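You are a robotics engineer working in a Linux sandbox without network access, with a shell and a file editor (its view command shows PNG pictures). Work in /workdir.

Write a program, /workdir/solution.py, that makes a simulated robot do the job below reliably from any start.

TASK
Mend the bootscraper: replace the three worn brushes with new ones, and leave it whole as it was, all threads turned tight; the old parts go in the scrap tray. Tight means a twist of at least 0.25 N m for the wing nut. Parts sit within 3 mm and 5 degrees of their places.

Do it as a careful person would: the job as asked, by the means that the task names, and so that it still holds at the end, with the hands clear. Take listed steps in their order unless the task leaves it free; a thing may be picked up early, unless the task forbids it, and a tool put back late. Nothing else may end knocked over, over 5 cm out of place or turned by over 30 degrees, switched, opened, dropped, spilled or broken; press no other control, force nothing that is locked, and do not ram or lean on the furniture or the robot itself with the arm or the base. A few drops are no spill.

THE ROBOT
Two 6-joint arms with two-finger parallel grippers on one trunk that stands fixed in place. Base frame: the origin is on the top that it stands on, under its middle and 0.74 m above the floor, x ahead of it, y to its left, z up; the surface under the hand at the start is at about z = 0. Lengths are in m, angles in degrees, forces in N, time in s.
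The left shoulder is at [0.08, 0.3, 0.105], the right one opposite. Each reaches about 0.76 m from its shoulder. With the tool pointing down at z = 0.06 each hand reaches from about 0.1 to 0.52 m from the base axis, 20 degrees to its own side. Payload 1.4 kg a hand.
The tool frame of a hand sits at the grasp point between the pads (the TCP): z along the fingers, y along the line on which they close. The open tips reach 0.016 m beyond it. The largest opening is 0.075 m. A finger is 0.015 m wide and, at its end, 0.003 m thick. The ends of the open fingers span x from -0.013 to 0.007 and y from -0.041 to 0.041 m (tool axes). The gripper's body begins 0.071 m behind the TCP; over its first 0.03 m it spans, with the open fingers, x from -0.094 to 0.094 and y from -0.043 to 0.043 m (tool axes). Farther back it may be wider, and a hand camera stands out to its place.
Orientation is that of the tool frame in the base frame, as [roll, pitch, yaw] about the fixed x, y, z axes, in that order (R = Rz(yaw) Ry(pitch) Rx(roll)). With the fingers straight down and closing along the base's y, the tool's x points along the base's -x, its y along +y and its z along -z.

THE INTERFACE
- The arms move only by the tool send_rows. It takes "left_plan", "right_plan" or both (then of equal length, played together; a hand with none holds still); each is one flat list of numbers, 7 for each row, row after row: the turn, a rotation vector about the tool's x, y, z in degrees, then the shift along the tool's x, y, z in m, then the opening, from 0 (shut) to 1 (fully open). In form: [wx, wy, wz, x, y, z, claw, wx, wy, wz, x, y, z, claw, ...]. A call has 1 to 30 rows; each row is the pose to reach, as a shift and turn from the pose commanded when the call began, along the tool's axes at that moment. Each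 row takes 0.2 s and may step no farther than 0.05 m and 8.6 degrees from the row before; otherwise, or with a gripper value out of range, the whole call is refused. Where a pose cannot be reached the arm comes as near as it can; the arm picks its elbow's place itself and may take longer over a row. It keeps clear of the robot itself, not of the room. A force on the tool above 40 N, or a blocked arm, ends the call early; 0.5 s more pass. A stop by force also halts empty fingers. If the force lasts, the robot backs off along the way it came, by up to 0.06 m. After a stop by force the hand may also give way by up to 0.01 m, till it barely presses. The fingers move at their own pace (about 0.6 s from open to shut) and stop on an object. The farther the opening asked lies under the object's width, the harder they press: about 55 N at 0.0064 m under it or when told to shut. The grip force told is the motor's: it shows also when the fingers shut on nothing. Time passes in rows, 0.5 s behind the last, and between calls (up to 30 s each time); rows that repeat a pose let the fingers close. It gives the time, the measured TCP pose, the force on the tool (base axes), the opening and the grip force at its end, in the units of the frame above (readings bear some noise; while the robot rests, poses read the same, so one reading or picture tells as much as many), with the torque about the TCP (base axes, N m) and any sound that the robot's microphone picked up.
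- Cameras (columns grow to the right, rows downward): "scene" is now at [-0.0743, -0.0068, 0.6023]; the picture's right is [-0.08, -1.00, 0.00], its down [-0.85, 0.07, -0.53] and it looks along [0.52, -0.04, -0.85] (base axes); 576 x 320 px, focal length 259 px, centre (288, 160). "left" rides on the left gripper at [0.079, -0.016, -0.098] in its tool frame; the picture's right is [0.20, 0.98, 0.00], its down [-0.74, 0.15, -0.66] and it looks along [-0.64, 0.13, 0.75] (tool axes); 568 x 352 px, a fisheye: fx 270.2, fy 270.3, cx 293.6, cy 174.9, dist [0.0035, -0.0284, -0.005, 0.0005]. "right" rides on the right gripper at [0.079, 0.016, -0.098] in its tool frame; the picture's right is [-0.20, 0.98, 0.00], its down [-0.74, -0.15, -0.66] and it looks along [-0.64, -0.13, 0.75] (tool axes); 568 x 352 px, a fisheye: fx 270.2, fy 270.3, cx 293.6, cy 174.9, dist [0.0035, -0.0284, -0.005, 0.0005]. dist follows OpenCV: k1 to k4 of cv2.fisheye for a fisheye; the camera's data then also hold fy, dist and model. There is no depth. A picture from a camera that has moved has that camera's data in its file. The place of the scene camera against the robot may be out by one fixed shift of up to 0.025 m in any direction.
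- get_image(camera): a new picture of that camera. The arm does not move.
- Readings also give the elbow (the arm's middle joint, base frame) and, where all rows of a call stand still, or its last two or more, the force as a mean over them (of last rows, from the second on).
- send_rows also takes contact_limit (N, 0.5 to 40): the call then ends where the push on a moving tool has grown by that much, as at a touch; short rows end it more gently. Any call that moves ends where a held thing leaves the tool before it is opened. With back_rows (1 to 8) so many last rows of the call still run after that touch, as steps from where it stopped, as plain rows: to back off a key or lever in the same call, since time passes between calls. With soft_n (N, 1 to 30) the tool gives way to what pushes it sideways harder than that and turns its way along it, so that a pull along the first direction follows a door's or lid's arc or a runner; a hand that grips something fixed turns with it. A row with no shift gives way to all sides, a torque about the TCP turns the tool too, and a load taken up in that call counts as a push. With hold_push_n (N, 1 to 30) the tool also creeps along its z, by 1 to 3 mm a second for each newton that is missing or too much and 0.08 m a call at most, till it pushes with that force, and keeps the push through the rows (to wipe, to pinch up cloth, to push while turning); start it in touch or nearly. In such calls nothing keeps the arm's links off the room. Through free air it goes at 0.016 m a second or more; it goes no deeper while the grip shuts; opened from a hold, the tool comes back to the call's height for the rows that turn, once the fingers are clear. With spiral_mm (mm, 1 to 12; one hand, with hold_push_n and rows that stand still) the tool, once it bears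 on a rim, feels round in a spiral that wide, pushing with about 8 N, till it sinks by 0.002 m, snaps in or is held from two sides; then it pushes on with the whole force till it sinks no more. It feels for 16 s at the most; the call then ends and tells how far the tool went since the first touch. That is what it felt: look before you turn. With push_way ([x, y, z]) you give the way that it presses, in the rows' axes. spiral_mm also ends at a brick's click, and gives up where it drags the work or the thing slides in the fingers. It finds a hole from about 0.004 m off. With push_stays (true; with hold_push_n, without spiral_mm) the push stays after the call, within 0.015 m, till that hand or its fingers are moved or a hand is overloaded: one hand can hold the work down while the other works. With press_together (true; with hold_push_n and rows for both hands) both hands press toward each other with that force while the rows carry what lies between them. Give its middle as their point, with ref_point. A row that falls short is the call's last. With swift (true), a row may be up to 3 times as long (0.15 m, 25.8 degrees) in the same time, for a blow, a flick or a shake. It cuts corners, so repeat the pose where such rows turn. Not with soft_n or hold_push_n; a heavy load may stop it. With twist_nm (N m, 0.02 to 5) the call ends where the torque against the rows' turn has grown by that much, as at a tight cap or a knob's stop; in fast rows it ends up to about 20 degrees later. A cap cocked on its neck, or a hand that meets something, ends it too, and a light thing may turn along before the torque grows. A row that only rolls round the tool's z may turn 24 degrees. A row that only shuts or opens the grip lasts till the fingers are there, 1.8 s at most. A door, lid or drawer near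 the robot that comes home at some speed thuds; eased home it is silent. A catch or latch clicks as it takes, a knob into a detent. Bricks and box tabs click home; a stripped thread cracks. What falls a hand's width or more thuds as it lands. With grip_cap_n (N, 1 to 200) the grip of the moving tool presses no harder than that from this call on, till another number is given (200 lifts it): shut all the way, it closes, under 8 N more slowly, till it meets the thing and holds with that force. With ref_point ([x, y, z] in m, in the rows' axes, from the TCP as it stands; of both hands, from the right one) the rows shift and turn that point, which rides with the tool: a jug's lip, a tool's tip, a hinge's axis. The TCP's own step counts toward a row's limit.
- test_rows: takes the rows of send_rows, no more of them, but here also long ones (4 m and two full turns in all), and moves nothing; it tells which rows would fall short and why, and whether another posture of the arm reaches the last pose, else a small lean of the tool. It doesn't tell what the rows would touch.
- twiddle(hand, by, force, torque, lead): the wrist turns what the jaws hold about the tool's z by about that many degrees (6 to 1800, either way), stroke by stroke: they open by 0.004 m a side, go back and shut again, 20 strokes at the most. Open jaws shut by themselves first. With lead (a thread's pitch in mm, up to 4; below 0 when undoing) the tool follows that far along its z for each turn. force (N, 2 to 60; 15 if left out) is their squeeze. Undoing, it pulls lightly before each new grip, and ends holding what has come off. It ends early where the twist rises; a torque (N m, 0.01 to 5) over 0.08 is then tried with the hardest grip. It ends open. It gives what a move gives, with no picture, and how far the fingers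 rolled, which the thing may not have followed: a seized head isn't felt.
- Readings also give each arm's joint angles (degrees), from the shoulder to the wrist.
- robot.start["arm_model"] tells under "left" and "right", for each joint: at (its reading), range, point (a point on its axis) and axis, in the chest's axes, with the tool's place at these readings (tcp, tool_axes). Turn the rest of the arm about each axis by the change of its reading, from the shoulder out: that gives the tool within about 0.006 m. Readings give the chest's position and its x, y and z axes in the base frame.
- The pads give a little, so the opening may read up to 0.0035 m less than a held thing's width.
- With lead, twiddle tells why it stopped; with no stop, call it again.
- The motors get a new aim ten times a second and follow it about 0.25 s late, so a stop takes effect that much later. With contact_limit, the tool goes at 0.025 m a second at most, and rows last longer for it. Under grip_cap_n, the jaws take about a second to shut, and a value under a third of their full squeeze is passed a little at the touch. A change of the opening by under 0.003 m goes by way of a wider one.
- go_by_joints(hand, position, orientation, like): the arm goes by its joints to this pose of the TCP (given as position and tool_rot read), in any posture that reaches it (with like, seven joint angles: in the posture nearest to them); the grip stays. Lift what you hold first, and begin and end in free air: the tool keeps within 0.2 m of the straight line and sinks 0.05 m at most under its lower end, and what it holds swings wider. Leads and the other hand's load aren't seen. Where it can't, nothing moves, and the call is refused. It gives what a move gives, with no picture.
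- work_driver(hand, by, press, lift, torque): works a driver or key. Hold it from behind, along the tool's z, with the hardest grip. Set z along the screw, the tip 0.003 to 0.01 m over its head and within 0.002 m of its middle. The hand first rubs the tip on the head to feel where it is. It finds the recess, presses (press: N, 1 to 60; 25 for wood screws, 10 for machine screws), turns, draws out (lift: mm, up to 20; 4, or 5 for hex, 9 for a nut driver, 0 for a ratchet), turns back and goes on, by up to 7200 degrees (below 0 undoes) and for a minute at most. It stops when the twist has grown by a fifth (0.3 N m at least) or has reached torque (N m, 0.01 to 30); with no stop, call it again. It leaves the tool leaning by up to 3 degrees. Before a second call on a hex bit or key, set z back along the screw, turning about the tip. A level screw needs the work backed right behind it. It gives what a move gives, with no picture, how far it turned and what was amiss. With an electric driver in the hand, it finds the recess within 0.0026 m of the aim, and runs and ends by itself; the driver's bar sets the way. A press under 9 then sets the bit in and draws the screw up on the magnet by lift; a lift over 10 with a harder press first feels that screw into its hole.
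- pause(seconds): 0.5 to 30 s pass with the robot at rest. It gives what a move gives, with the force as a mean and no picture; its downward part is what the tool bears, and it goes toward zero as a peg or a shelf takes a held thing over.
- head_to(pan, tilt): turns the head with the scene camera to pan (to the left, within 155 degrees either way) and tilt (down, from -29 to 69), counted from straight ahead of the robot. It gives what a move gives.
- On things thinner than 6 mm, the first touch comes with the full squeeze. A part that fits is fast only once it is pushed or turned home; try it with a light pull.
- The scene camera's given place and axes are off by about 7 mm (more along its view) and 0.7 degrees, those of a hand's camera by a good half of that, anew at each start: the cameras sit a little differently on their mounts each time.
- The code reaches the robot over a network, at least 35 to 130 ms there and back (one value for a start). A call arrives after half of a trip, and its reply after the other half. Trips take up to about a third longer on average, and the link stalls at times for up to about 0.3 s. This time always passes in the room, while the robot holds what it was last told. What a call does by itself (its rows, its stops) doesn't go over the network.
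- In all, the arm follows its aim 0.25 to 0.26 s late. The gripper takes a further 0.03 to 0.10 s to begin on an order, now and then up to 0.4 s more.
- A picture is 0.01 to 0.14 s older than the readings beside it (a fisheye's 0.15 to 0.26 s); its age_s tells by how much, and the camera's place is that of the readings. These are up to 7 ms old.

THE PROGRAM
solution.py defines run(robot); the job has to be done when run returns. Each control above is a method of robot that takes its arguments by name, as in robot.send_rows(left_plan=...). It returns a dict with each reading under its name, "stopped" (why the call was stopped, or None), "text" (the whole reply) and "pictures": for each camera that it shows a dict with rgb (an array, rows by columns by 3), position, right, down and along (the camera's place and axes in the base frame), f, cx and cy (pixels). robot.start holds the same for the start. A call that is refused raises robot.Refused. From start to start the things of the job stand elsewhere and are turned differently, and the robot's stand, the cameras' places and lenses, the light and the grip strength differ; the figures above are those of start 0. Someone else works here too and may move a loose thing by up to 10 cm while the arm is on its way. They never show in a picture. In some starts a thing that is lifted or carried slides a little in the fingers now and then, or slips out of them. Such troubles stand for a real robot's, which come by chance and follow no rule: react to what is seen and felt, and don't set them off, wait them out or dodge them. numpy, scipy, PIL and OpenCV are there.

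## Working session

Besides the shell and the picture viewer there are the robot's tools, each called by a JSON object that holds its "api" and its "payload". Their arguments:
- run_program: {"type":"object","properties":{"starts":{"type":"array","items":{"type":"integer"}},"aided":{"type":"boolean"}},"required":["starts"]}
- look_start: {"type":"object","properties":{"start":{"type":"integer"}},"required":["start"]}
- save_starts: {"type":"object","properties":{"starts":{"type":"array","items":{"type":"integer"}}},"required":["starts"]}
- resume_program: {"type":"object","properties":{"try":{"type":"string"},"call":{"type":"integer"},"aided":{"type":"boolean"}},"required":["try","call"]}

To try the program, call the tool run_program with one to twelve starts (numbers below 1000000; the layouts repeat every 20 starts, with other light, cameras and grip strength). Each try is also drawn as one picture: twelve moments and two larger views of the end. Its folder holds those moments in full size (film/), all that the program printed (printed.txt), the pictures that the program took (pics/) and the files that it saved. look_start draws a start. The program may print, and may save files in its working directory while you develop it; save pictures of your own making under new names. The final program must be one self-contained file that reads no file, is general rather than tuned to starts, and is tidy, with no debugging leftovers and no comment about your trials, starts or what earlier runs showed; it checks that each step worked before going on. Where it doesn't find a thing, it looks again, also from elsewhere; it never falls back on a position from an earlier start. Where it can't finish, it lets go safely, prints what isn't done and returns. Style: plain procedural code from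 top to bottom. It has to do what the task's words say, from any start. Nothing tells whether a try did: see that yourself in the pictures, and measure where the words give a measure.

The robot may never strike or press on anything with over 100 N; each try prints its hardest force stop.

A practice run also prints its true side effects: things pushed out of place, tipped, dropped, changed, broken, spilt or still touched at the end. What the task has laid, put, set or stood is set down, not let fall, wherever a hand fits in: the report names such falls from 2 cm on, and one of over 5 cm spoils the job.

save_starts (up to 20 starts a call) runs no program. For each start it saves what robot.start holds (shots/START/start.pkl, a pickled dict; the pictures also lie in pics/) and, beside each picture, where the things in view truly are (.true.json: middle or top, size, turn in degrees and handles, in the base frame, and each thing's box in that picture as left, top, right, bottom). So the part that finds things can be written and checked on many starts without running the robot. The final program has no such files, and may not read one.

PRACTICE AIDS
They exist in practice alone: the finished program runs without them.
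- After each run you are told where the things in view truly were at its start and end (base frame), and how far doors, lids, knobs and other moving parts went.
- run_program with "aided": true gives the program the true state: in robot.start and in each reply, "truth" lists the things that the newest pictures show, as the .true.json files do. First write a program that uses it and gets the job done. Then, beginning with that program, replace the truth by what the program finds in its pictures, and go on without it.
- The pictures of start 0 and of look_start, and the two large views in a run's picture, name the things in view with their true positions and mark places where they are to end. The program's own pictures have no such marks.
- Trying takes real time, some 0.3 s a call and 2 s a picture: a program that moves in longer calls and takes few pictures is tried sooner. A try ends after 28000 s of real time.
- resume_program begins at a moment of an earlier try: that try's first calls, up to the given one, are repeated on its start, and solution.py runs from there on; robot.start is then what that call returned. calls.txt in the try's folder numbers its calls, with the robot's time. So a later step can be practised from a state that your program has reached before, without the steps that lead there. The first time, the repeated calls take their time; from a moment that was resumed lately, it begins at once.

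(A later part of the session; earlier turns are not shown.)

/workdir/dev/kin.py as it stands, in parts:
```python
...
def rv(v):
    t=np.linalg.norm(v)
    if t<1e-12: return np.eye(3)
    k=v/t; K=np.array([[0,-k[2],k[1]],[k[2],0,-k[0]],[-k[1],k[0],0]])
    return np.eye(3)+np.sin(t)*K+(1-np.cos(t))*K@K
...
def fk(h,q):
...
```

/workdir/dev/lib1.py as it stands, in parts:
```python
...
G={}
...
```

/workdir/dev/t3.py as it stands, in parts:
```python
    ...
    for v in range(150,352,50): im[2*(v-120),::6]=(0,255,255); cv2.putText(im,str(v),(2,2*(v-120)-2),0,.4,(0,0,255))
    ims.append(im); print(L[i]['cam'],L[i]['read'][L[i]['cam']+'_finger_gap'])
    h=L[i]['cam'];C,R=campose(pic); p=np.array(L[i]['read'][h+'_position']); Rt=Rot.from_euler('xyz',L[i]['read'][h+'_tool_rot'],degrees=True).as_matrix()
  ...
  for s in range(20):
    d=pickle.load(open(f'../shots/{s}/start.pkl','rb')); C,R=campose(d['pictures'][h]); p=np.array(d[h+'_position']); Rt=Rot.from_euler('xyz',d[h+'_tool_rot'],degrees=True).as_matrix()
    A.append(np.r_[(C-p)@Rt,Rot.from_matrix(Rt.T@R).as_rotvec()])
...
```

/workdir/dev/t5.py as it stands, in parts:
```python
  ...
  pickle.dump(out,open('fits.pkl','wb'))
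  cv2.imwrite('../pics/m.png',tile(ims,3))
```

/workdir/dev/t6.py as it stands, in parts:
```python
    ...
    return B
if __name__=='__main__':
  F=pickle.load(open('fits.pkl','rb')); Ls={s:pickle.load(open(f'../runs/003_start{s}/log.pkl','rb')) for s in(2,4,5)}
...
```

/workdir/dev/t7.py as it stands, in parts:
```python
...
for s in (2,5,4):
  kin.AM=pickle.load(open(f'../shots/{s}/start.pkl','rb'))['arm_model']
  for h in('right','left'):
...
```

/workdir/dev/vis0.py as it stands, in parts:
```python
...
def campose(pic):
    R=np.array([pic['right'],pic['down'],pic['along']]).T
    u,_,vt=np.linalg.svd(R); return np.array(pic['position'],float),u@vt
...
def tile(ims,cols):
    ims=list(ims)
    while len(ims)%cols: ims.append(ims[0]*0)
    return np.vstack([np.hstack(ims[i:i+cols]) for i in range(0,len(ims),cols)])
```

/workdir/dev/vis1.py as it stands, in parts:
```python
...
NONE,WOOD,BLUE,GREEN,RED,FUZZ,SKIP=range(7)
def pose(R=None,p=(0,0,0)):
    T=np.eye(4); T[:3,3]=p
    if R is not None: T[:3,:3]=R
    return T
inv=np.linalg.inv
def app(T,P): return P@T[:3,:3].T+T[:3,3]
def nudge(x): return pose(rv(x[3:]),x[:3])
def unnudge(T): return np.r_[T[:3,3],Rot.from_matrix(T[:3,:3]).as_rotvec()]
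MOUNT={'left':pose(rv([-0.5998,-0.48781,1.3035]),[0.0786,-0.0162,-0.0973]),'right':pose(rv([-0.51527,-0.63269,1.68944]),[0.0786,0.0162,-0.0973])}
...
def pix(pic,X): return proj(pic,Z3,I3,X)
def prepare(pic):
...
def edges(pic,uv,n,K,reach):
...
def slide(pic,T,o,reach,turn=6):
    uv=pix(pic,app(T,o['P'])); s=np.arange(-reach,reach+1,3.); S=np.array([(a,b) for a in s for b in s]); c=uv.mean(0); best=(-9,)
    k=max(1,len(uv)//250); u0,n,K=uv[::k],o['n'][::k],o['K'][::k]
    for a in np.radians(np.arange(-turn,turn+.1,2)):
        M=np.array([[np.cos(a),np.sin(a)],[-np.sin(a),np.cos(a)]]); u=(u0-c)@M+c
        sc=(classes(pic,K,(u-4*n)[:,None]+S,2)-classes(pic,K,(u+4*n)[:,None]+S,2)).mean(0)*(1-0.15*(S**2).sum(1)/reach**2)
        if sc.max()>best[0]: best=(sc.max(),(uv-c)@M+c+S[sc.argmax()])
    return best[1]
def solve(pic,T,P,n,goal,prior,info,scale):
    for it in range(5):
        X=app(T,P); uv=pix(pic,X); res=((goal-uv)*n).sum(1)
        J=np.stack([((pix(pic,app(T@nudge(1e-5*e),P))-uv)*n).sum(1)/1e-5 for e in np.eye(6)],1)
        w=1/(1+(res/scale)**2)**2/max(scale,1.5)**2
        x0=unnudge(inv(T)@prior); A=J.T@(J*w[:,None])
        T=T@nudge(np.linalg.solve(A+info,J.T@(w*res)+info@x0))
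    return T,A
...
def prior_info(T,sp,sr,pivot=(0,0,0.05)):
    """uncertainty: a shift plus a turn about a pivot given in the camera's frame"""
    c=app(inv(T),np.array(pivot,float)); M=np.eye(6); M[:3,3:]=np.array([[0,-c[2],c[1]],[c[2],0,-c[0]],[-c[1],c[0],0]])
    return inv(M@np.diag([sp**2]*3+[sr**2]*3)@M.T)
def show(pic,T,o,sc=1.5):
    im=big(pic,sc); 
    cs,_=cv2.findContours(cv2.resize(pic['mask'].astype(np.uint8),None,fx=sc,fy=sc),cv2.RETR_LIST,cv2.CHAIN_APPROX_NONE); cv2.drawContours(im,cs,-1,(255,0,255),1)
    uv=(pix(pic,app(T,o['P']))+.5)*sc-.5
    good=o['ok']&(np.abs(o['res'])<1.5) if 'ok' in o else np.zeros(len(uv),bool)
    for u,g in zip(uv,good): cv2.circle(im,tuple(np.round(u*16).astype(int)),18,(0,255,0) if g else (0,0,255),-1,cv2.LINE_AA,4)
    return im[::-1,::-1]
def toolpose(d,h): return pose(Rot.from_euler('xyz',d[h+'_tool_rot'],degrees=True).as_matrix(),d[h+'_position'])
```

```bash
cd /workdir/dev; cat > t8.py <<'EOF'
from dims import *
np.set_printoptions(suppress=True,linewidth=200)
F=pickle.load(open('fits2.pkl','rb'))
for s,h in ((5,'left'),(2,'left'),(5,'right')):
    print(s,h)
    for f in F:
        if f['s']!=s or f['h']!=h: continue
        W=f['W']@pose(None,[0,0,.0024]); Tr=toolpose(f['read'],h); Tt=W@inv(f['T'])@inv(MOUNT[h])
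        c=app(inv(f['T'])@inv(MOUNT[h]),np.zeros(3)); M=np.c_[np.eye(3),-np.array([[0,-c[2],c[1]],[c[2],0,-c[0]],[-c[1],c[0],0]])]
        sd=np.sqrt(np.diag(M@inv(f['A']+np.eye(6))@M.T))*1000
        print(f['i'],round(f['g'],2),np.array(f['read'][h+'_joint angles'])[[0,1,3,4,5,6]].round().astype(int),((Tt-Tr)[:3,3]*1000).round(1),np.degrees(Rot.from_matrix(Tt[:3,:3]@Tr[:3,:3].T).as_rotvec()).round(1),sd.round(1))
EOF
python3 t8.py
```

```text
5 left
25 0.96 [39 30 63 85 90 39] [-3.9  9.8  3.5] [ 4.1  0.2 -6.4] [2.  0.3 0.7]
26 0.99 [45 22 74 85 90 45] [-1.6 12.2  4.1] [ 4.   0.2 -6.4] [0.8 0.3 0.6]
27 0.92 [51 19 78 84 90 51] [-0.7 12.7  2.9] [ 3.9 -0.3 -6.5] [0.8 0.3 0.7]
28 0.94 [58 29 59 86 90 58] [-0.9 13.6 -0.8] [ 4.4 -1.7 -6.1] [1.  1.3 0.6]
29 0.94 [53 34 51 86 89 53] [-3.3 12.1 -1.5] [ 4.7 -1.4 -6.3] [0.8 1.1 0.4]
30 0.95 [48 39 43 84 89 48] [-3.7 10.8 -1.5] [ 5.  -1.3 -5.9] [0.7 1.1 0.3]
31 0.95 [53 40 44 85 89 24] [ 2.  15.3 -1.7] [ 5.2 -1.3 -5.7] [0.7 0.5 0.3]
32 0.99 [51 39 43 85 90 -9] [ 5.2 12.8  1.3] [ 5.2 -1.1 -6.1] [0.8 0.3 0.4]
33 0.94 [ 51  34  54  85  90 -38] [11.2  9.6  3.4] [ 5.  -0.5 -6.4] [0.8 0.2 0.3]
34 0.98 [ 48  31  63  85  90 -42] [9.9 8.9 6.3] [ 4.4 -0.8 -6.2] [1.  0.6 0.4]
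35 0.96 [ 43  24  73  84  90 -47] [6.2 8.1 6.1] [ 4.5 -1.2 -5.3] [2.9 2.7 0.7]
36 0.9 [ 46  16  83  82  90 -14] [ 9.2 16.9  8.9] [ 3.4  0.  -6.2] [ 2.8 60.2  9.8]
37 0.95 [48 10 90 80 90  8] [ 5.8 13.7  7.2] [ 5.  -0.2 -6.3] [1.6 2.1 1.4]
38 0.97 [48 12 88 80 90 68] [-2.8 10.6  1.8] [ 3.8 -0.6 -6.5] [1.2 1.1 2.4]
39 0.98 [40 17 82 81 90 88] [-7.6  3.2  1.9] [ 3.6  0.  -7. ] [0.6 0.6 1.2]
40 0.99 [57  9 92 80 90 57] [ 0.3 13.6  2.3] [ 4.  -0.9 -6.3] [0.7 0.4 1. ]
41 0.95 [ 57   9 103  68  90  57] [ 0.8 13.7  3. ] [ 3.9 -0.7 -6.2] [0.4 0.3 0.9]
42 0.98 [63 23 85 72 90 63] [ 1.8 12.2  1.7] [ 3.7 -1.1 -6.1] [ 5.1 11.6  7.1]
43 0.97 [63 22 70 85 90 63] [ 0.6 13.6 -0.2] [ 3.9 -1.8 -6.3] [1.1 2.3 1.2]
44 0.9 [ -7  -7 100  86  90  -7] [-19.6   7.3 -18.1] [-2.   1.1 -4.6] [ 7.   4.6 11.9]
45 0.91 [ -7  -7 100  86  90  -7] [-18.3   7.1 -17.2] [-1.9  1.2 -4.9] [ 7.2  4.7 11.9]
2 left
25 0.96 [30 33 58 86 90 30] [ 1.2  4.4 -2.7] [0.7 1.7 0.1] [1.6 0.2 0.7]
26 0.97 [34 24 71 86 90 34] [ 0.9  6.9 -3.3] [0.9 2.  0.2] [1.  0.3 0.7]
27 0.99 [40 18 78 84 90 40] [ 1.1  7.3 -3.3] [1.3 1.9 0.2] [0.7 0.6 0.9]
28 0.99 [48 28 61 86 90 48] [ 2.2  8.3 -5.1] [1.6 1.6 0.2] [0.8 1.3 0.5]
29 0.99 [44 32 54 85 90 44] [ 0.5  6.5 -5.4] [ 1.6  1.7 -0.1] [0.7 1.2 0.3]
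30 0.86 [40 41 40 86 90 40] [ 0.7  6.5 -7.2] [ 1.6  2.  -0.1] [0.7 0.8 0.3]
31 0.96 [44 39 45 85 90 15] [ 1.9  6.5 -6.2] [ 1.6  1.8 -0.1] [0.6 0.5 0.3]
32 0.95 [ 43  38  45  85  90 -17] [ 1.   3.8 -6.2] [ 1.2  2.1 -0.3] [0.7 0.3 0.3]
33 0.92 [ 42  35  53  86  90 -47] [-0.1  3.4 -6.6] [ 1.   2.2 -0.2] [0.6 0.2 0.3]
34 0.92 [ 38  32  61  86  90 -51] [-1.6  3.1 -5.7] [0.7 1.4 0.7] [0.8 0.3 0.4]
35 0.92 [ 32  26  70  85  90 -58] [-4.6  1.5 -4.8] [0.3 0.6 1.6] [2.6 3.5 0.8]
36 0.89 [ 34  18  81  82  90 -26] [ 2.1  5.6 -2.3] [0.5 2.2 0.2] [  1.9 147.8  34. ]
37 0.96 [36 11 90 80 90 -5] [ 1.5  6.2 -1.4] [0.8 2.2 0.2] [1.  0.7 0.9]
38 0.97 [36 12 88 80 90 56] [ 0.5  7.5 -4.1] [1.  1.6 0.3] [1.5 1.  1.9]
39 0.87 [28 21 76 82 90 78] [-0.8  5.3 -3.1] [ 0.6  1.9 -0.1] [0.5 0.7 0.8]
40 1.0 [43  7 94 79 90 44] [ 1.2  7.8 -2.8] [1.2 2.1 0.3] [1.  0.4 1.3]
41 0.97 [ 43   7 105  68  90  44] [ 0.9  8.1 -2.9] [1.2 2.1 0.7] [0.5 0.3 0.9]
42 0.97 [52 19 90 71 90 52] [ 2.8  8.  -5.8] [1.3 1.4 0.5] [1.9 4.  3.9]
43 0.98 [52 19 74 85 90 52] [ 1.9  7.3 -6.7] [2.1 1.4 0.5] [1.1 3.1 1.4]
44 0.98 [ -7  -7 100  86  90  -7] [ 1.8 -8.5 -3.8] [-0.4  1.   0.2] [ 6.6 10.6  7.5]
45 0.97 [ -7  -7 100  86  90  -7] [ 1.4 -7.4 -4.7] [-0.8  0.9  0.3] [ 6.7 10.7  7.7]
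5 right
0 0.99 [26 12 87 82 90 26] [2.9 3.  0.8] [ 1.6 -3.4 -1.7] [1.6 0.3 0.6]
1 0.8 [24 16 82 82 90 24] [3.2 3.6 1.1] [ 1.5 -3.3 -1.5] [1.4 0.2 0.7]
2 0.93 [29  6 92 81 90 29] [2.  3.6 0.9] [ 1.7 -3.4 -1.7] [0.8 0.3 0.6]
3 0.96 [36  1 98 81 89 36] [0.9 4.8 0.4] [ 2.2 -3.1 -1.6] [0.6 0.7 0.8]
4 0.99 [48 12 83 84 89 48] [-0.7  8.4  0.2] [ 2.5 -2.9 -1.7] [1.  1.4 0.5]
5 0.98 [42 19 74 86 89 42] [-0.7  7.4  0.6] [ 2.4 -3.1 -1.5] [0.8 1.2 0.4]
6 0.95 [37 26 64 86 89 38] [0.1 5.8 1.5] [ 2.3 -3.  -1.3] [0.7 0.9 0.3]
7 0.98 [43 25 66 86 90 13] [1.3 8.2 0.7] [ 2.4 -2.9 -1.7] [0.6 0.6 0.2]
8 0.96 [ 40  25  66  86  90 -20] [-1.4 11.8  0.6] [ 2.4 -3.  -1.8] [0.7 0.3 0.4]
9 0.98 [ 40  20  76  85  90 -50] [-2.1 13.4  1.4] [ 2.  -2.9 -1.5] [0.7 0.2 0.4]
10 0.95 [ 34  14  86  80  90 -55] [-1.1 12.2  2.2] [ 1.7 -3.  -1.4] [0.6 0.2 0.3]
11 0.98 [ 27   8  93  79  90 -63] [-1.1 10.1  2.5] [ 1.2 -3.3 -1.7] [0.9 0.4 0.5]
12 0.92 [ 28   0 102  79  90 -32] [1.9 6.3 3.1] [ 2.2 -3.1 -1.7] [1.1 1.1 0.8]
13 0.95 [ 30  -6 107  79  90 -10] [1.3 6.9 1.6] [ 1.6 -3.4 -1.8] [1.  0.6 0.8]
14 0.97 [ 30  -5 106  79  90  50] [1.8 2.2 1.8] [ 1.9 -3.1 -1.6] [1.1 1.  1.6]
15 0.9 [22  4 97 79 90 71] [-0.6  0.1  2.3] [ 0.9 -4.  -1.2] [0.8 0.6 0.8]
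16 0.94 [ 40 -10 111  80  90  40] [-0.3  5.7  1.1] [ 2.3 -3.3 -1.7] [0.7 0.5 1.1]
17 0.91 [ 40 -10 122  69  90  40] [-0.5  5.8  0.1] [ 2.1 -3.2 -1.9] [0.7 0.4 1.3]
18 0.99 [ 52   2 111  68  90  52] [-0.9  8.5  0.4] [ 2.5 -2.4 -1.9] [4.2 6.  3.6]
19 0.98 [52  2 93 85 90 52] [-1.9  8.3  1.1] [ 2.7 -2.5 -1.6] [1.1 2.7 1.2]
20 0.97 [ -7  -6 100  86  90  -7] [ 0.8 -5.8  0.8] [-0.  -4.5 -1.9] [2.7 2.6 1.7]
```

```bash
cd /workdir/dev; cat > t9.py <<'EOF'
from vis1 import *
np.set_printoptions(suppress=True,linewidth=200)
from scipy.optimize import least_squares
DARK=7
def prep(pic,h):
    prepare(pic); m=pic['maps']; pic['maps'][DARK]=(expit((0.58-pic['light'])/0.06)*(1-m[RED])*(1-m[BLUE])*(1-m[GREEN])*(1-m[WOOD])).astype(np.float32); pic['mask']=np.zeros(pic['light'].shape,bool)
# per finger (0: away from camera, 1: camera's side): pad's far edge (x,z)*3 ; outer edge (y,z)*3
V0=np.array([[-6,16,-12,11,-40,-32, 3,16,8,-10,20,-48],[-6,16,-12,11,-40,-32, 3,16,8,-10,24,-50]],float).ravel()
def lines(V,h,gap):
    V=V.reshape(2,2,3,2)/1000; P=[];D=[];S=[]
    for f in(0,1):
        s=(2*f-1)*(1 if h=='right' else -1)
        a=np.c_[V[f,0,:,0],np.zeros(3),V[f,0,:,1]]; b=np.c_[np.full(3,.007),V[f,1]]
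        for k,(Q,n) in enumerate(((a[0:2],4),(a[1:3],25),(b[0:2],14),(b[1:3],18),(np.array([a[0],b[0]]),2))):
            Q=(Q+[0,gap/2,0])*[1,s,1]; t=(np.arange(n)+1)/(n+1)
            if k==4: t=np.array([.4,.6])
            P.append(Q[0]+t[:,None]*(Q[1]-Q[0])); D.append(np.tile(Q[1]-Q[0],(n,1))); S.append(np.full(n,s*(-1 if k in(2,3,4) else 1)))
    return map(np.concatenate,(P,D,S))
def fo(pic,T,V,h,gap):
    P,D,S=lines(V,h,gap); uv=pix(pic,app(T,P)); t=pix(pic,app(T,P+D*1e-3))-uv; n=t[:,::-1]*[1,-1]/np.linalg.norm(t,axis=1)[:,None]*-S[:,None]
    return dict(P=P,n=n,K=np.full(len(P),DARK))
def ffit(pic,T,V,h,gap,coarse=True):
    prior=inv(MOUNT[h]); info=prior_info(prior,.003,.004,(0,0,0))
    if coarse:
        o=fo(pic,T,V,h,gap); goal=slide(pic,T,o,24,0); N=len(goal); T,_=solve(pic,T,np.r_[o['P'],o['P']],np.repeat(np.eye(2),N,0),np.r_[goal,goal],prior,info,20)
    for r,s in((10,6),(7,3),(4,1.5),(4,1)):
        o=fo(pic,T,V,h,gap); uv=pix(pic,app(T,o['P'])); off,ok=edges(pic,uv,o['n'],o['K'],r); goal=uv+off[:,None]*o['n']
        T,A=solve(pic,T,o['P'][ok],o['n'][ok],goal[ok],prior,info,s)
    o.update(goal=goal,ok=ok,res=((goal-pix(pic,app(T,o['P'])))*o['n']).sum(1)); return T,o
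if __name__=='__main__':
  views=[]
  for s in range(20):
    d=pickle.load(open(f'../shots/{s}/start.pkl','rb'))
    for h in('left','right'): pic=d['pictures'][h]; prep(pic,h); views.append([pic,h,d[h+'_finger_gap'],inv(MOUNT[h])])
  V=V0.copy()
  for it in range(6):
    S=np.eye(24)/10**2; r=np.zeros(24); O=[]; G=[]
    for v in views:
        pic,h,gap,T=v; T,o=ffit(pic,T,V,h,gap,it<2); v[3]=T; O.append(o); uv=pix(pic,app(T,o['P'])); off,ok=edges(pic,uv,o['n'],o['K'],8); n=o['n']; G.append(np.mean(o['ok']&(abs(o['res'])<1)))
        J=[((pix(pic,app(T@nudge(1e-5*e),o['P']))-uv)*n).sum(1)/1e-5 for e in np.eye(6)]
        J+=[((pix(pic,app(T,next(lines(V+.01*e,h,gap))))-uv)*n).sum(1)/.01 for e in np.eye(24)]
        J=np.stack(J,1); w=ok/(1+(off/(4 if it<3 else 1.5))**2)**2; H=J.T@(J*w[:,None]); b=J.T@(w*off); I=prior_info(inv(MOUNT[h]),.003,.004,(0,0,0)); H[:6,:6]+=I; b[:6]+=I@unnudge(inv(T)@inv(MOUNT[h]))
        X=np.linalg.solve(H[:6,:6],np.c_[H[:6,6:],b[:6]]); S+=H[6:,6:]-H[6:,:6]@X[:,:-1]; r+=b[6:]-H[6:,:6]@X[:,-1]
    V+=np.linalg.solve(S+np.eye(24),r); print(np.mean(G).round(2),V.round(1))
  print(np.round(G,2)); np.save('V.npy',V)
  E=np.array([np.r_[app(MOUNT[v[1]]@v[3],np.array([0,0,.016]))*1000-[0,0,16]] for v in views]); print(E[::2].mean(0),E[1::2].mean(0),E.std(0)); print(E[[4,5,10,11,8,9]].round(1))
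  cv2.imwrite('../pics/m.png',tile([show(views[i][0],views[i][3],O[i],2)[100:500,150:1000] for i in(8,9,10,11)],2))
EOF
python3 t9.py
```

```text
0.69 [ -4.3  15.5 -12.4   8.7 -41.1 -31.3   1.6  17.5   6.6 -10.7  21.7 -47.5  -4.8  16.6 -13.6  10.8 -37.9 -33.4   1.6  17.9   7.  -12.2  23.  -50.3]
0.86 [ -4.1  15.8 -12.8   7.7 -41.  -31.4   1.3  18.3   6.8 -12.1  21.5 -47.5  -4.3  17.  -14.2   9.8 -37.6 -33.6   1.1  20.    7.1 -13.   22.9 -50.4]
0.87 [ -4.   15.9 -13.2   7.  -40.9 -31.5   1.4  18.5   6.9 -12.2  21.6 -47.4  -4.1  17.1 -14.7   8.9 -37.1 -33.9   1.   20.8   7.2 -13.   23.  -50.3]
0.86 [ -4.   15.9 -13.5   6.4 -40.8 -31.5   1.4  18.6   7.  -12.   21.7 -47.4  -4.1  17.1 -15.    8.2 -36.9 -34.    1.   20.9   7.1 -12.6  22.9 -50.3]
0.87 [ -3.9  15.9 -13.9   5.9 -40.8 -31.5   1.5  18.7   7.  -12.   21.8 -47.3  -4.1  17.1 -15.2   7.6 -36.7 -34.1   1.   21.    7.1 -12.4  23.  -50.3]
0.87 [ -4.   15.9 -14.1   5.5 -40.7 -31.6   1.5  18.8   7.1 -11.9  21.8 -47.3  -4.1  17.1 -15.4   7.1 -36.6 -34.1   1.   21.1   7.1 -12.4  23.  -50.3]
[0.8  0.87 0.92 0.89 0.81 0.94 0.79 0.94 0.88 0.94 0.97 0.69 0.93 0.97 0.91 0.77 0.72 0.93 0.9  0.95 0.9  0.78 0.93 0.96 0.75 0.94 0.83 0.86 0.94 0.93 0.9  0.83 0.8  0.87 0.7  0.87 0.84 0.86 0.86
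 0.85]
[-0.20190992 -0.04590787  0.1096458 ] [ 1.21286779  0.49167301 -0.43571221] [3.69384662 2.5176923  3.60070638]
[[ 1.9 -1.3 -3.1]
 [ 1.4 -1.4 -1.8]
 [-6.1 -2.6  3.6]
 [ 2.9  2.2  1.3]
 [-1.3  4.7 -0.8]
 [ 1.6  2.4 -3.1]]
```

View /workdir/pics/m.png

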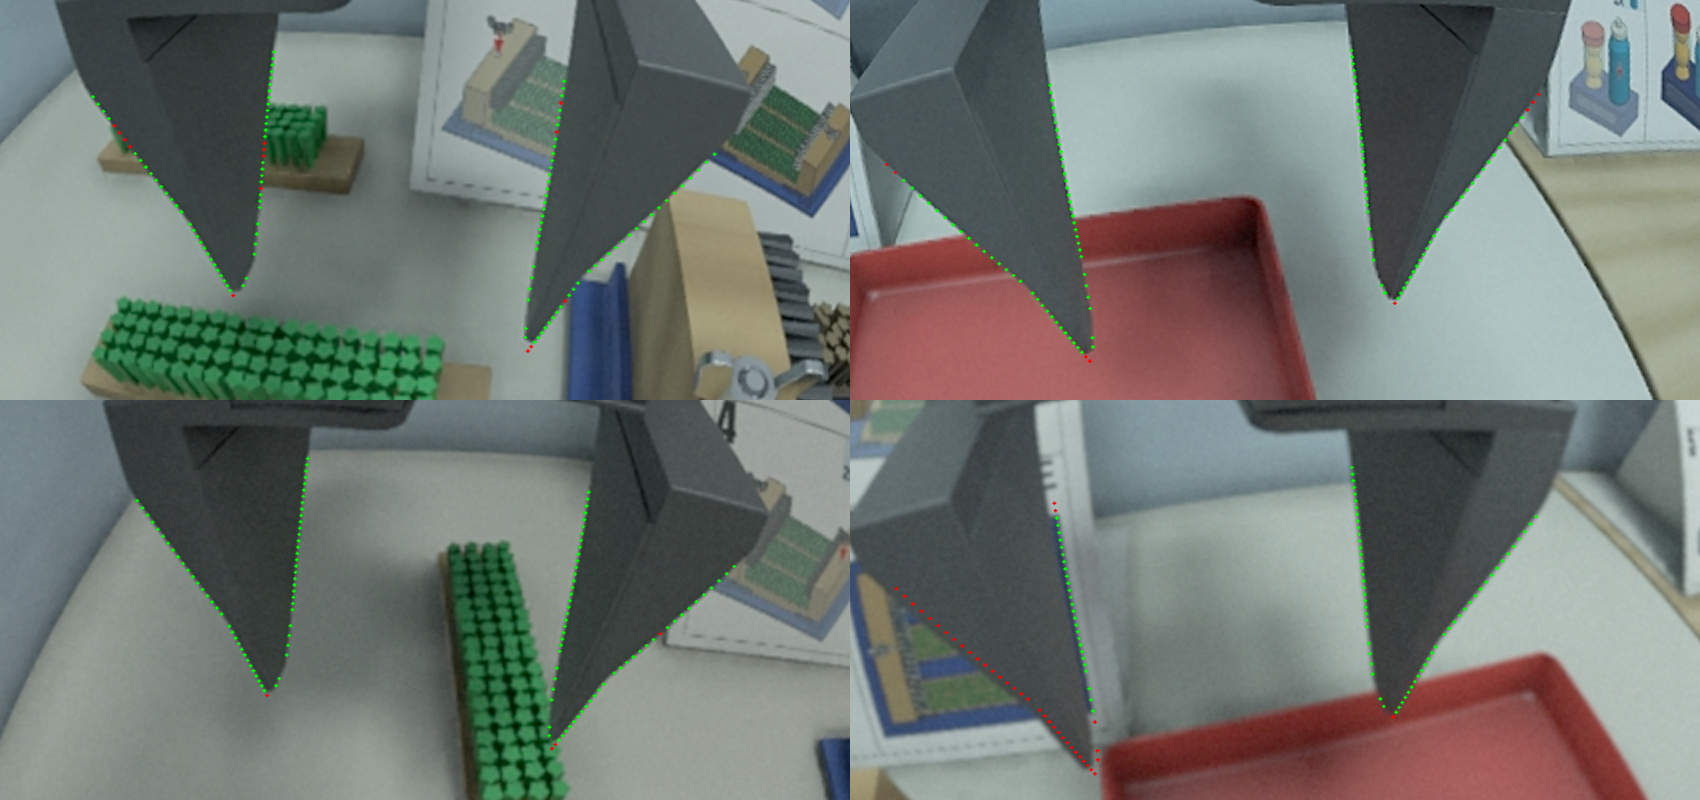

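```bash
cd /workdir/dev; cat > t10.py <<'EOF'
from dims import *
import kin
from scipy.optimize import least_squares
np.set_printoptions(suppress=True,linewidth=200)
F=pickle.load(open('fits2.pkl','rb'))
sets=[]
for s in (2,5,4):
  kin.AM=pickle.load(open(f'../shots/{s}/start.pkl','rb'))['arm_model']
  for h in('right','left'):
    Fs=[f for f in F if f['s']==s and f['h']==h]; D=[]; qp=None
    for f in Fs:
        q=np.array(f['read'][h+'_joint angles'])[kin.IDX]; d=np.clip(q-qp,-1,1) if qp is not None else np.zeros(6); qp=q
        if f['g']<.88 or f['i']%25>18: continue
        Tr=toolpose(f['read'],h); P,R,J=kin.fk(h,q); C,Rc=campose(f['pic'])
        Cv=inv(f['A']/3+np.eye(6))+inv(prior_info(f['T'],.0003,.001))
        D.append(dict(q=q,d=d,Tr=Tr,J=J,F0=inv(pose(R,P)),T=f['T'],W=f['W'],Lw=np.linalg.cholesky(inv(Cv)).T,gc=C-app(Tr,MOUNT[h][:3,3]),sg=1 if h=='right' else -1))
    sets.append((s,h,kin.AM,D))
def errs(x,c,st,white=True):
    s,h,kin.AM,D=st; out=[]; M=MOUNT[h]@pose(rv(np.radians(x[9:12]))); M[:3,3]+=x[6:9]/1000
    for f in D:
        dq=x[:6]+c[0:6]*f['d']; dq[1:4]+=c[6:9]*(f['J'][2,1:4]+[.33,.2,0])*10
        P,R,_=kin.fk(h,f['q']+dq); Tt=pose(R,P)@f['F0']@f['Tr']; Tt[:3,3]+=c[9]*f['gc']
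        W=f['W']@pose(rv([0,0,np.radians(x[12])]),[x[13]/1000,x[14]/1000,c[10]/1000])
        if white: out.append(f['Lw']@unnudge(inv(f['T'])@inv(Tt@M)@W))
        else:
            To=W@inv(f['T'])@inv(M); out.append(np.r_[(To-Tt)[:3,3]*1000,np.degrees(Rot.from_matrix(To[:3,:3]@Tt[:3,:3].T).as_rotvec())])
    return np.array(out)
sd=np.r_[[3]*6,[3]*3,[.3]*3,.2,.3,.3]
def run(cs):
    X=np.zeros((6,15)); c=np.zeros(11)
    for it in range(4):
        S=np.diag(1/cs**2); r=-c/cs**2; keep=[]; chi=0
        for x,st in zip(X,sets):
            e=errs(x,c,st).ravel(); w=1/(1+(e/2.5)**2); chi+=np.sum(np.minimum(e**2,9))
            J=np.stack([(errs(x+1e-3*u[:15],c+1e-3*u[15:],st).ravel()-e)/1e-3 for u in np.eye(26)],1); H=J.T@(J*w[:,None]); b=-J.T@(w*e); H[:15,:15]+=np.diag(1/sd**2); b[:15]-=x/sd**2
            Y=np.linalg.solve(H[:15,:15],np.c_[H[:15,15:],b[:15]]); S+=H[15:,15:]-H[15:,:15]@Y[:,:-1]; r+=b[15:]-H[15:,:15]@Y[:,-1]; keep.append(Y)
        dc=np.linalg.solve(S,r); c+=dc
        for x,Y in zip(X,keep): x+=Y[:,-1]-Y[:,:-1]@dc
    print('chi',round(chi),'n',sum(len(s[3]) for s in sets)*6,'c',c.round(2),'sd',np.sqrt(np.diag(inv(S))).round(2))
    return X,c
e=1e-4
for cs in ([e]*10+[3],[1]*6+[e]*4+[3],[e]*6+[2]*3+[e,3],[e]*9+[2,3],[1]*6+[2]*4+[3]):
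    X,c=run(np.array(cs))
for x,st in zip(X,sets): print(st[0],st[1],x.round(1),np.median(np.abs(errs(x,c,st,False)),0).round(2))
EOF
python3 t10.py
```

```text
chi 936 n 636 c [-0.   -0.    0.   -0.   -0.    0.   -0.   -0.   -0.    0.    3.68] sd [0.  0.  0.  0.  0.  0.  0.  0.  0.  0.  0.8]
chi 825 n 636 c [-0.09  0.    0.06  0.01 -0.16  0.03 -0.   -0.   -0.    0.    3.57] sd [0.01 0.02 0.02 0.02 0.07 0.02 0.   0.   0.   0.   0.81]
chi 908 n 636 c [-0.   -0.    0.   -0.   -0.    0.   -0.27  0.46 -0.41  0.    2.01] sd [0.   0.   0.   0.   0.   0.   0.04 0.18 0.15 0.   1.07]
chi 925 n 636 c [-0.   -0.    0.   -0.   -0.    0.   -0.   -0.   -0.    0.47  3.8 ] sd [0.   0.   0.   0.   0.   0.   0.   0.   0.   0.11 0.8 ]
chi 742 n 636 c [-0.1  -0.    0.07 -0.   -0.2   0.01 -0.25  0.12 -0.33  0.51  1.73] sd [0.01 0.02 0.02 0.02 0.07 0.02 0.04 0.19 0.16 0.12 1.06]
2 right [ 1.4 -0.8  1.1 -2.2  1.3 -1.3 -0.7  1.   0.9 -0.   0.2  0.2  0.8  0.4  0. ] [0.88 0.45 0.63 0.09 0.35 0.1 ]
2 left [-0.7  0.5  0.7  1.  -0.8  0.1 -3.1  0.5  0.  -0.   0.3  0.3  0.6 -0.3  0. ] [0.53 0.45 0.47 0.12 0.42 0.1 ]
5 right [ 1.5 -1.7  1.4 -2.6  0.4  2.1 -2.1 -4.6  1.8 -0.3  0.3  0.4  0.8  0.7  0.3] [1.16 1.15 1.47 0.1  0.22 0.1 ]
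5 left [ 0.5  1.2 -0.5  1.4  3.1 -5.7  2.3  1.4 -8.6  0.7  0.3  0.3  0.2 -0.4  0.5] [0.96 0.85 0.69 0.12 0.47 0.14]
4 right [-0.2  0.5  0.7  0.3  0.7 -1.7 -2.9 -1.1 -1.3 -0.2 -0.2 -0.2 -0.3 -0.2 -0.2] [0.72 0.69 0.73 0.09 0.38 0.13]
4 left [ 1.2 -0.9  0.8 -0.8  2.3  1.4  1.2 -4.5  1.9  0.1  0.1  0.2 -0.2  0.3 -0.1] [0.52 0.49 0.48 0.13 0.09 0.08]
```

```bash
cd /workdir/dev; python3 - <<'EOF'
s=open('t10.py').read()
s=s.replace("sd=np.r_[[3]*6,[3]*3,[.3]*3,.2,.3,.3]","sd=np.r_[[3]*6,[3]*3,[.3]*3,.2,5,5,5,1,1]").replace("c[10]/1000])","(c[10]+x[15])/1000])").replace("rv([0,0,np.radians(x[12])])","rv(np.radians([x[16],x[17],x[12]]))")
s=s.replace("(6,15)","(6,18)").replace(":15",":18").replace("15:","18:").replace("eye(26)","eye(29)")
s=s.replace("([e]*10+[3],[1]*6+[e]*4+[3],[e]*6+[2]*3+[e,3],[e]*9+[2,3],[1]*6+[2]*4+[3])","([e]*10+[3],[1]*6+[2]*4+[3])")
s+="\nfor st,x in zip(sets[2:4],X[2:4]): print(errs(x,c,st,False).round(1).T)"
open('t11.py','w').write(s)
EOF
python3 t11.py
```

```text
chi 524 n 636 c [-0.   -0.    0.   -0.   -0.    0.   -0.   -0.   -0.    0.    1.84] sd [0.   0.   0.   0.   0.   0.   0.   0.   0.   0.   2.08]
chi 250 n 636 c [-0.11 -0.01  0.05 -0.02 -0.25 -0.01 -0.18  0.24 -0.36  0.78  1.92] sd [0.01 0.02 0.02 0.02 0.07 0.02 0.04 0.19 0.16 0.12 2.12]
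2 right [ 0.1 -0.2  0.7 -2.7  0.6 -1.7 -1.3  0.9 -0.4  0.1  0.2  0.1  0.1  8.1 -1.7 -0.4  0.7  0.4] [0.38 0.36 0.19 0.08 0.13 0.09]
2 left [-0.1  0.   0.5  1.9 -1.3  0.1 -2.   1.3  2.4 -0.2  0.1  0.   0.1 -8.6 -3.   2.1 -0.5  0.6] [0.16 0.41 0.56 0.09 0.22 0.13]
5 right [-0.2 -0.   0.5 -3.9 -0.3  1.4 -4.5 -3.4 -0.9  0.1  0.   0.1  0.1 14.2  1.8 -2.4  0.5  0.5] [0.34 0.28 0.37 0.15 0.15 0.09]
5 left [  0.9   0.1  -0.4   3.2   2.5  -5.5   6.1   2.7  -3.4   0.2  -0.1  -0.1   0.1 -12.1   6.    2.7  -0.4   0.6] [0.36 0.28 0.31 0.12 0.16 0.13]
4 right [-0.   0.2  0.3  1.6  0.2 -1.7 -1.7 -2.1  0.8 -0.4  0.   0.  -0.1 -7.4 -1.1  2.7  0.4  0.8] [0.24 0.17 0.3  0.06 0.09 0.09]
4 left [ 0.7 -0.5  0.5 -1.1  2.   1.1  0.9 -4.6 -0.   0.1  0.2  0.3 -0.   4.1 -0.9  0.7 -0.3  0.1] [0.29 0.48 0.17 0.1  0.15 0.07]
[[ 0.8  0.3  0.2 -0.5 -0.3 -0.6  0.5 -1.1  0.1  0.4 -0.1  1.3 -0.2  1.2 -0.1  0.2 -0.3  0.2]
 [-0.2  0.2 -0.3  0.4 -0.1 -0.5 -0.6 -0.2  0.5  0.1 -0.2 -2.2 -0.2 -0.8 -0.2  0.1  0.4  0.6]
 [-0.3 -0.1 -0.1 -0.5 -0.2 -0.4  0.4 -0.5  0.5  0.5  0.2  1.9  0.8 -0.  -1.1  0.5 -0.3 -0. ]
 [ 0.1  0.1  0.2 -0.1  0.1  0.2  0.2  0.2  0.  -0.1 -0.2  0.7 -0.1  0.  -0.4  0.1 -0.2 -0.3]
 [ 0.3  0.1  0.2 -0.1 -0.2 -0.  -0.2 -0.3 -0.   0.2  0.2  0.4  0.2  0.5 -0.1 -0.  -0.   0.2]
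 [-0.1  0.   0.2 -0.   0.1  0.2  0.1 -0.3  0.1  0.1 -0.1  0.  -0.   0.   0.3  0.1 -0.2 -0.2]]
[[-0.6  0.3  0.1 -0.3 -0.2  0.5  0.2  0.   0.4 -1.2 -4.6  0.7 -0.1  0.4  0.  -0.5 -0.4 -0.5 -0.1]
 [-0.9 -0.1 -0.2  0.5  0.3 -0.2  0.3  0.  -0.2 -0.1 -0.6  3.3 -0.9  0.6 -0.2  0.  -0.  -1.1  0.3]
 [ 0.3  0.3  0.1 -0.   0.1  0.3 -0.4  0.1 -0.3  0.1 -0.3  1.8  1.  -1.   0.  -0.4  0.5  0.2 -0.5]
 [-0.  -0.  -0.1  0.1  0.1  0.   0.2  0.1  0.1 -0.2  0.  -0.9  0.9 -0.1 -0.3 -0.  -0.1 -0.2 -0.2]
 [-0.   0.2  0.1 -0.2 -0.2 -0.2  0.   0.   0.3 -0.4 -1.4  0.1 -0.  -0.2 -0.  -0.1  0.2  0.2 -0.2]
 [-0.  -0.1 -0.1 -0.  -0.1  0.   0.1 -0.1 -0.3  0.3  1.2  0.2  0.1 -0.  -0.4  0.1  0.3  0.2  0.1]]
```

```bash
cd /workdir/dev; python3 - <<'EOF'
s=open('t11.py').read()
s=s[:s.index("e=1e-4")]
s=s.replace("Tt[:3,3]+=c[9]*f['gc']","Tt[:3,3]+=c[9]*f['gc']+extra(x,f)").replace("(6,18)","(6,21)").replace(":18",":21").replace("18:","21:").replace("eye(29)","eye(32)")
s=s.replace("def errs(","def extra(x,f): return EX(x[18:21]/1000,f)\ndef errs(")
s+='''
e=1e-4
def cyl(f):
    a=np.radians(f['q'][0])*f['sg']; return rv([0,0,a])
def wristframe(f):
    return f['Tr'][:3,:3]@rv([0,0,0])
for name,EX,w in (('base',lambda v,f:v,.3),('j1',lambda v,f:cyl(f)@v,.3),('tool',lambda v,f:f['Tr'][:3,:3]@v,.3),('j4j5',lambda v,f:f['J'][:3,3]*v[0]*5+f['J'][:3,4]*v[1]*5,.3),('j1+',lambda v,f:cyl(f)@v,3)):
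    sd=np.r_[[3]*6,[3]*3,[.3]*3,.2,w,w,w,1,1,10,10,10]
    print(name); X,c=run(np.array([1]*6+[2]*4+[3]))
    if name in('base','j1'):
        for x,st in zip(X,sets): print(st[0],st[1],x.round(1))
for st in sets[3],sets[5]: print((np.array([f['gc'] for f in st[3]]).T*1000).round(1)); print(np.array([f['q'] for f in st[3]]).T.round()[[0,1,5]])
'''
open('t12.py','w').write(s)
EOF
python3 t12.py
```

```text
base
chi 290 n 708 c [-0.1  -0.02  0.05 -0.02 -0.24 -0.02 -0.19  0.21 -0.3   0.82  0.56] sd [0.01 0.02 0.02 0.02 0.06 0.02 0.04 0.18 0.15 0.12 2.49]
2 right [ 0.1  0.2  0.7 -2.8  0.6 -1.7 -1.3  1.1 -0.9  0.1  0.2  0.1  0.   0.  -0.  -0.   0.5  0.7 -7.8  1.9  1.9]
2 left [ 0.  -0.2  0.5  2.3 -1.3  0.2 -1.7  1.5  2.5 -0.2  0.  -0.   0.  -0.  -0.   0.  -0.5  0.7 10.7  2.1 -4.7]
5 right [ -0.1   0.    0.5  -3.9  -0.1   1.4  -4.6  -3.3  -0.2   0.1  -0.    0.1   0.    0.    0.   -0.    0.4   0.4 -15.   -1.3   2. ]
5 left [ 1.   0.5 -0.4  3.3  2.6 -5.4  6.   2.7 -4.   0.3 -0.1 -0.1  0.  -0.   0.   0.  -0.   0.8 13.2 -6.7 -1.6]
4 right [ 0.1  0.3  0.3  1.7  0.2 -1.7 -1.6 -2.1  0.2 -0.4  0.   0.1 -0.  -0.  -0.   0.   0.2  0.9  8.6  1.7 -3.3]
4 left [ 0.7 -0.2  0.6 -1.1  2.   1.1  0.9 -4.6 -0.2  0.2  0.2  0.3 -0.   0.  -0.   0.  -0.2  0.4 -3.2  0.4 -0.4]
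j1
chi 683 n 708 c [-0.11 -0.01  0.06 -0.   -0.34 -0.03 -0.1   0.18 -0.34  0.52 -0.18] sd [0.01 0.02 0.02 0.02 0.06 0.02 0.06 0.2  0.16 0.12 2.49]
2 right [ 0.7  0.8  0.3 -2.6  1.1 -1.6 -1.5  0.7  1.2  0.2  0.2  0.2  0.4  0.4  0.2 -0.  -0.1  0.9 -4.3  4.4  6.3]
2 left [-1.   0.5  0.2  1.7 -1.9 -0.3 -2.2  1.4  0.2 -0.2  0.1  0.   0.5 -0.3  0.1  0.  -1.   0.8  1.4  4.2 -4.8]
5 right [  0.5   1.2   0.4  -3.9  -0.1   1.7  -4.   -3.4   0.4   0.2   0.    0.1   0.4   0.5   0.2  -0.   -0.3   1.4 -10.    2.9   9.3]
5 left [ 0.   0.7 -1.2  3.   2.1 -6.1  4.9  2.9 -3.2  0.3 -0.1 -0.1  0.3 -0.4  0.4  0.  -1.   0.5  5.6  1.4 -4.5]
4 right [-0.5  0.4 -0.   1.3 -0.1 -2.  -1.9 -2.2  0.6 -0.4  0.1  0.1 -0.2 -0.3 -0.2  0.   1.   0.5  1.3 -2.  -6.4]
4 left [ 1.   0.3  0.2 -1.1  2.1  1.2  0.7 -4.7  0.5  0.2  0.2  0.3 -0.1  0.2 -0.1 -0.   0.1  0.7 -3.1 -0.3  2.1]
tool
chi 761 n 708 c [-0.11 -0.02  0.06 -0.01 -0.31 -0.03 -0.17  0.46 -0.57  0.48 -0.16] sd [0.01 0.02 0.02 0.02 0.06 0.02 0.04 0.19 0.18 0.11 1.81]
j4j5
chi 704 n 708 c [-0.11 -0.02  0.06 -0.01 -0.32 -0.03 -0.07  0.35 -0.49  0.52 -0.91] sd [0.01 0.02 0.02 0.02 0.06 0.02 0.07 0.2  0.17 0.12 1.55]
j1+
chi 298 n 708 c [-0.11 -0.02  0.05 -0.02 -0.26 -0.02 -0.16  0.2  -0.29  0.81  0.39] sd [0.01 0.02 0.02 0.02 0.06 0.02 0.06 0.19 0.16 0.12 2.52]
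[[-0.1 -0.4 -0.7 -0.7 -0.2  0.2 -0.8 -0.5 -0.8 -0.4 -0.3 -0.6 -0.5 -0.5 -0.7 -0.6 -0.6 -0.4 -0.5 -0.7 -0.6]
 [ 1.8  1.9  1.5  1.4  1.5  1.6  1.8  1.9  1.2  1.5  1.9  1.8  1.5  1.6  1.6  1.4  1.8  1.4  1.6  1.6  1.6]
 [-0.   0.3  0.1  0.1 -0.1  1.   0.   0.1 -1.   0.3 -0.8  0.5  0.4  0.2  0.2  0.3  0.3  0.5  0.3  0.5  0.3]]
[[ 39.  45.  51.  58.  53.  48.  53.  51.  51.  48.  43.  46.  48.  48.  40.  57.  57.  63.  63.  -7.  -7.]
 [ 30.  22.  19.  29.  34.  39.  40.  39.  34.  31.  24.  16.  10.  12.  17.   9.   9.  23.  22.  -7.  -7.]
 [ 39.  45.  51.  58.  53.  48.  24.  -9. -38. -42. -47. -14.   8.  68.  88.  57.  57.  63.  63.  -7.  -7.]]
[[ 0.9  0.6  0.5  0.9  0.9  0.7  0.7  0.9 -0.1  0.3  0.7  0.8  0.8  1.3  1.   1.   0.8  0.9  0.8  1. ]
 [-2.  -1.9 -2.2 -1.8 -2.  -2.  -1.9 -1.8  0.1 -1.7 -1.6 -1.7 -2.  -1.9 -2.  -2.  -2.  -1.9 -2.  -2. ]
 [ 0.4  0.2 -0.2  0.   0.3 -0.2  0.5  0.4 -0.1 -0.3  0.3  0.5  0.4  0.6  0.7  0.5 -0.3  0.4  0.4  0.2]]
[[ 17.  19.  25.  37.  33.  30.  34.  32.  31.  25.  18.  18.  18.  19.  13.  26.  26.  40.  -8.  -8.]
 [ 25.  13.   6.  15.  22.  29.  28.  28.  25.  20.  15.   7.   1.   2.  13.  -5.  -5.   4.  -7.  -7.]
 [ 17.  19.  25.  37.  34.  30.   5. -28. -59. -64. -72. -42. -22.  39.  62.  26.  26.  40.  -7.  -8.]]
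```

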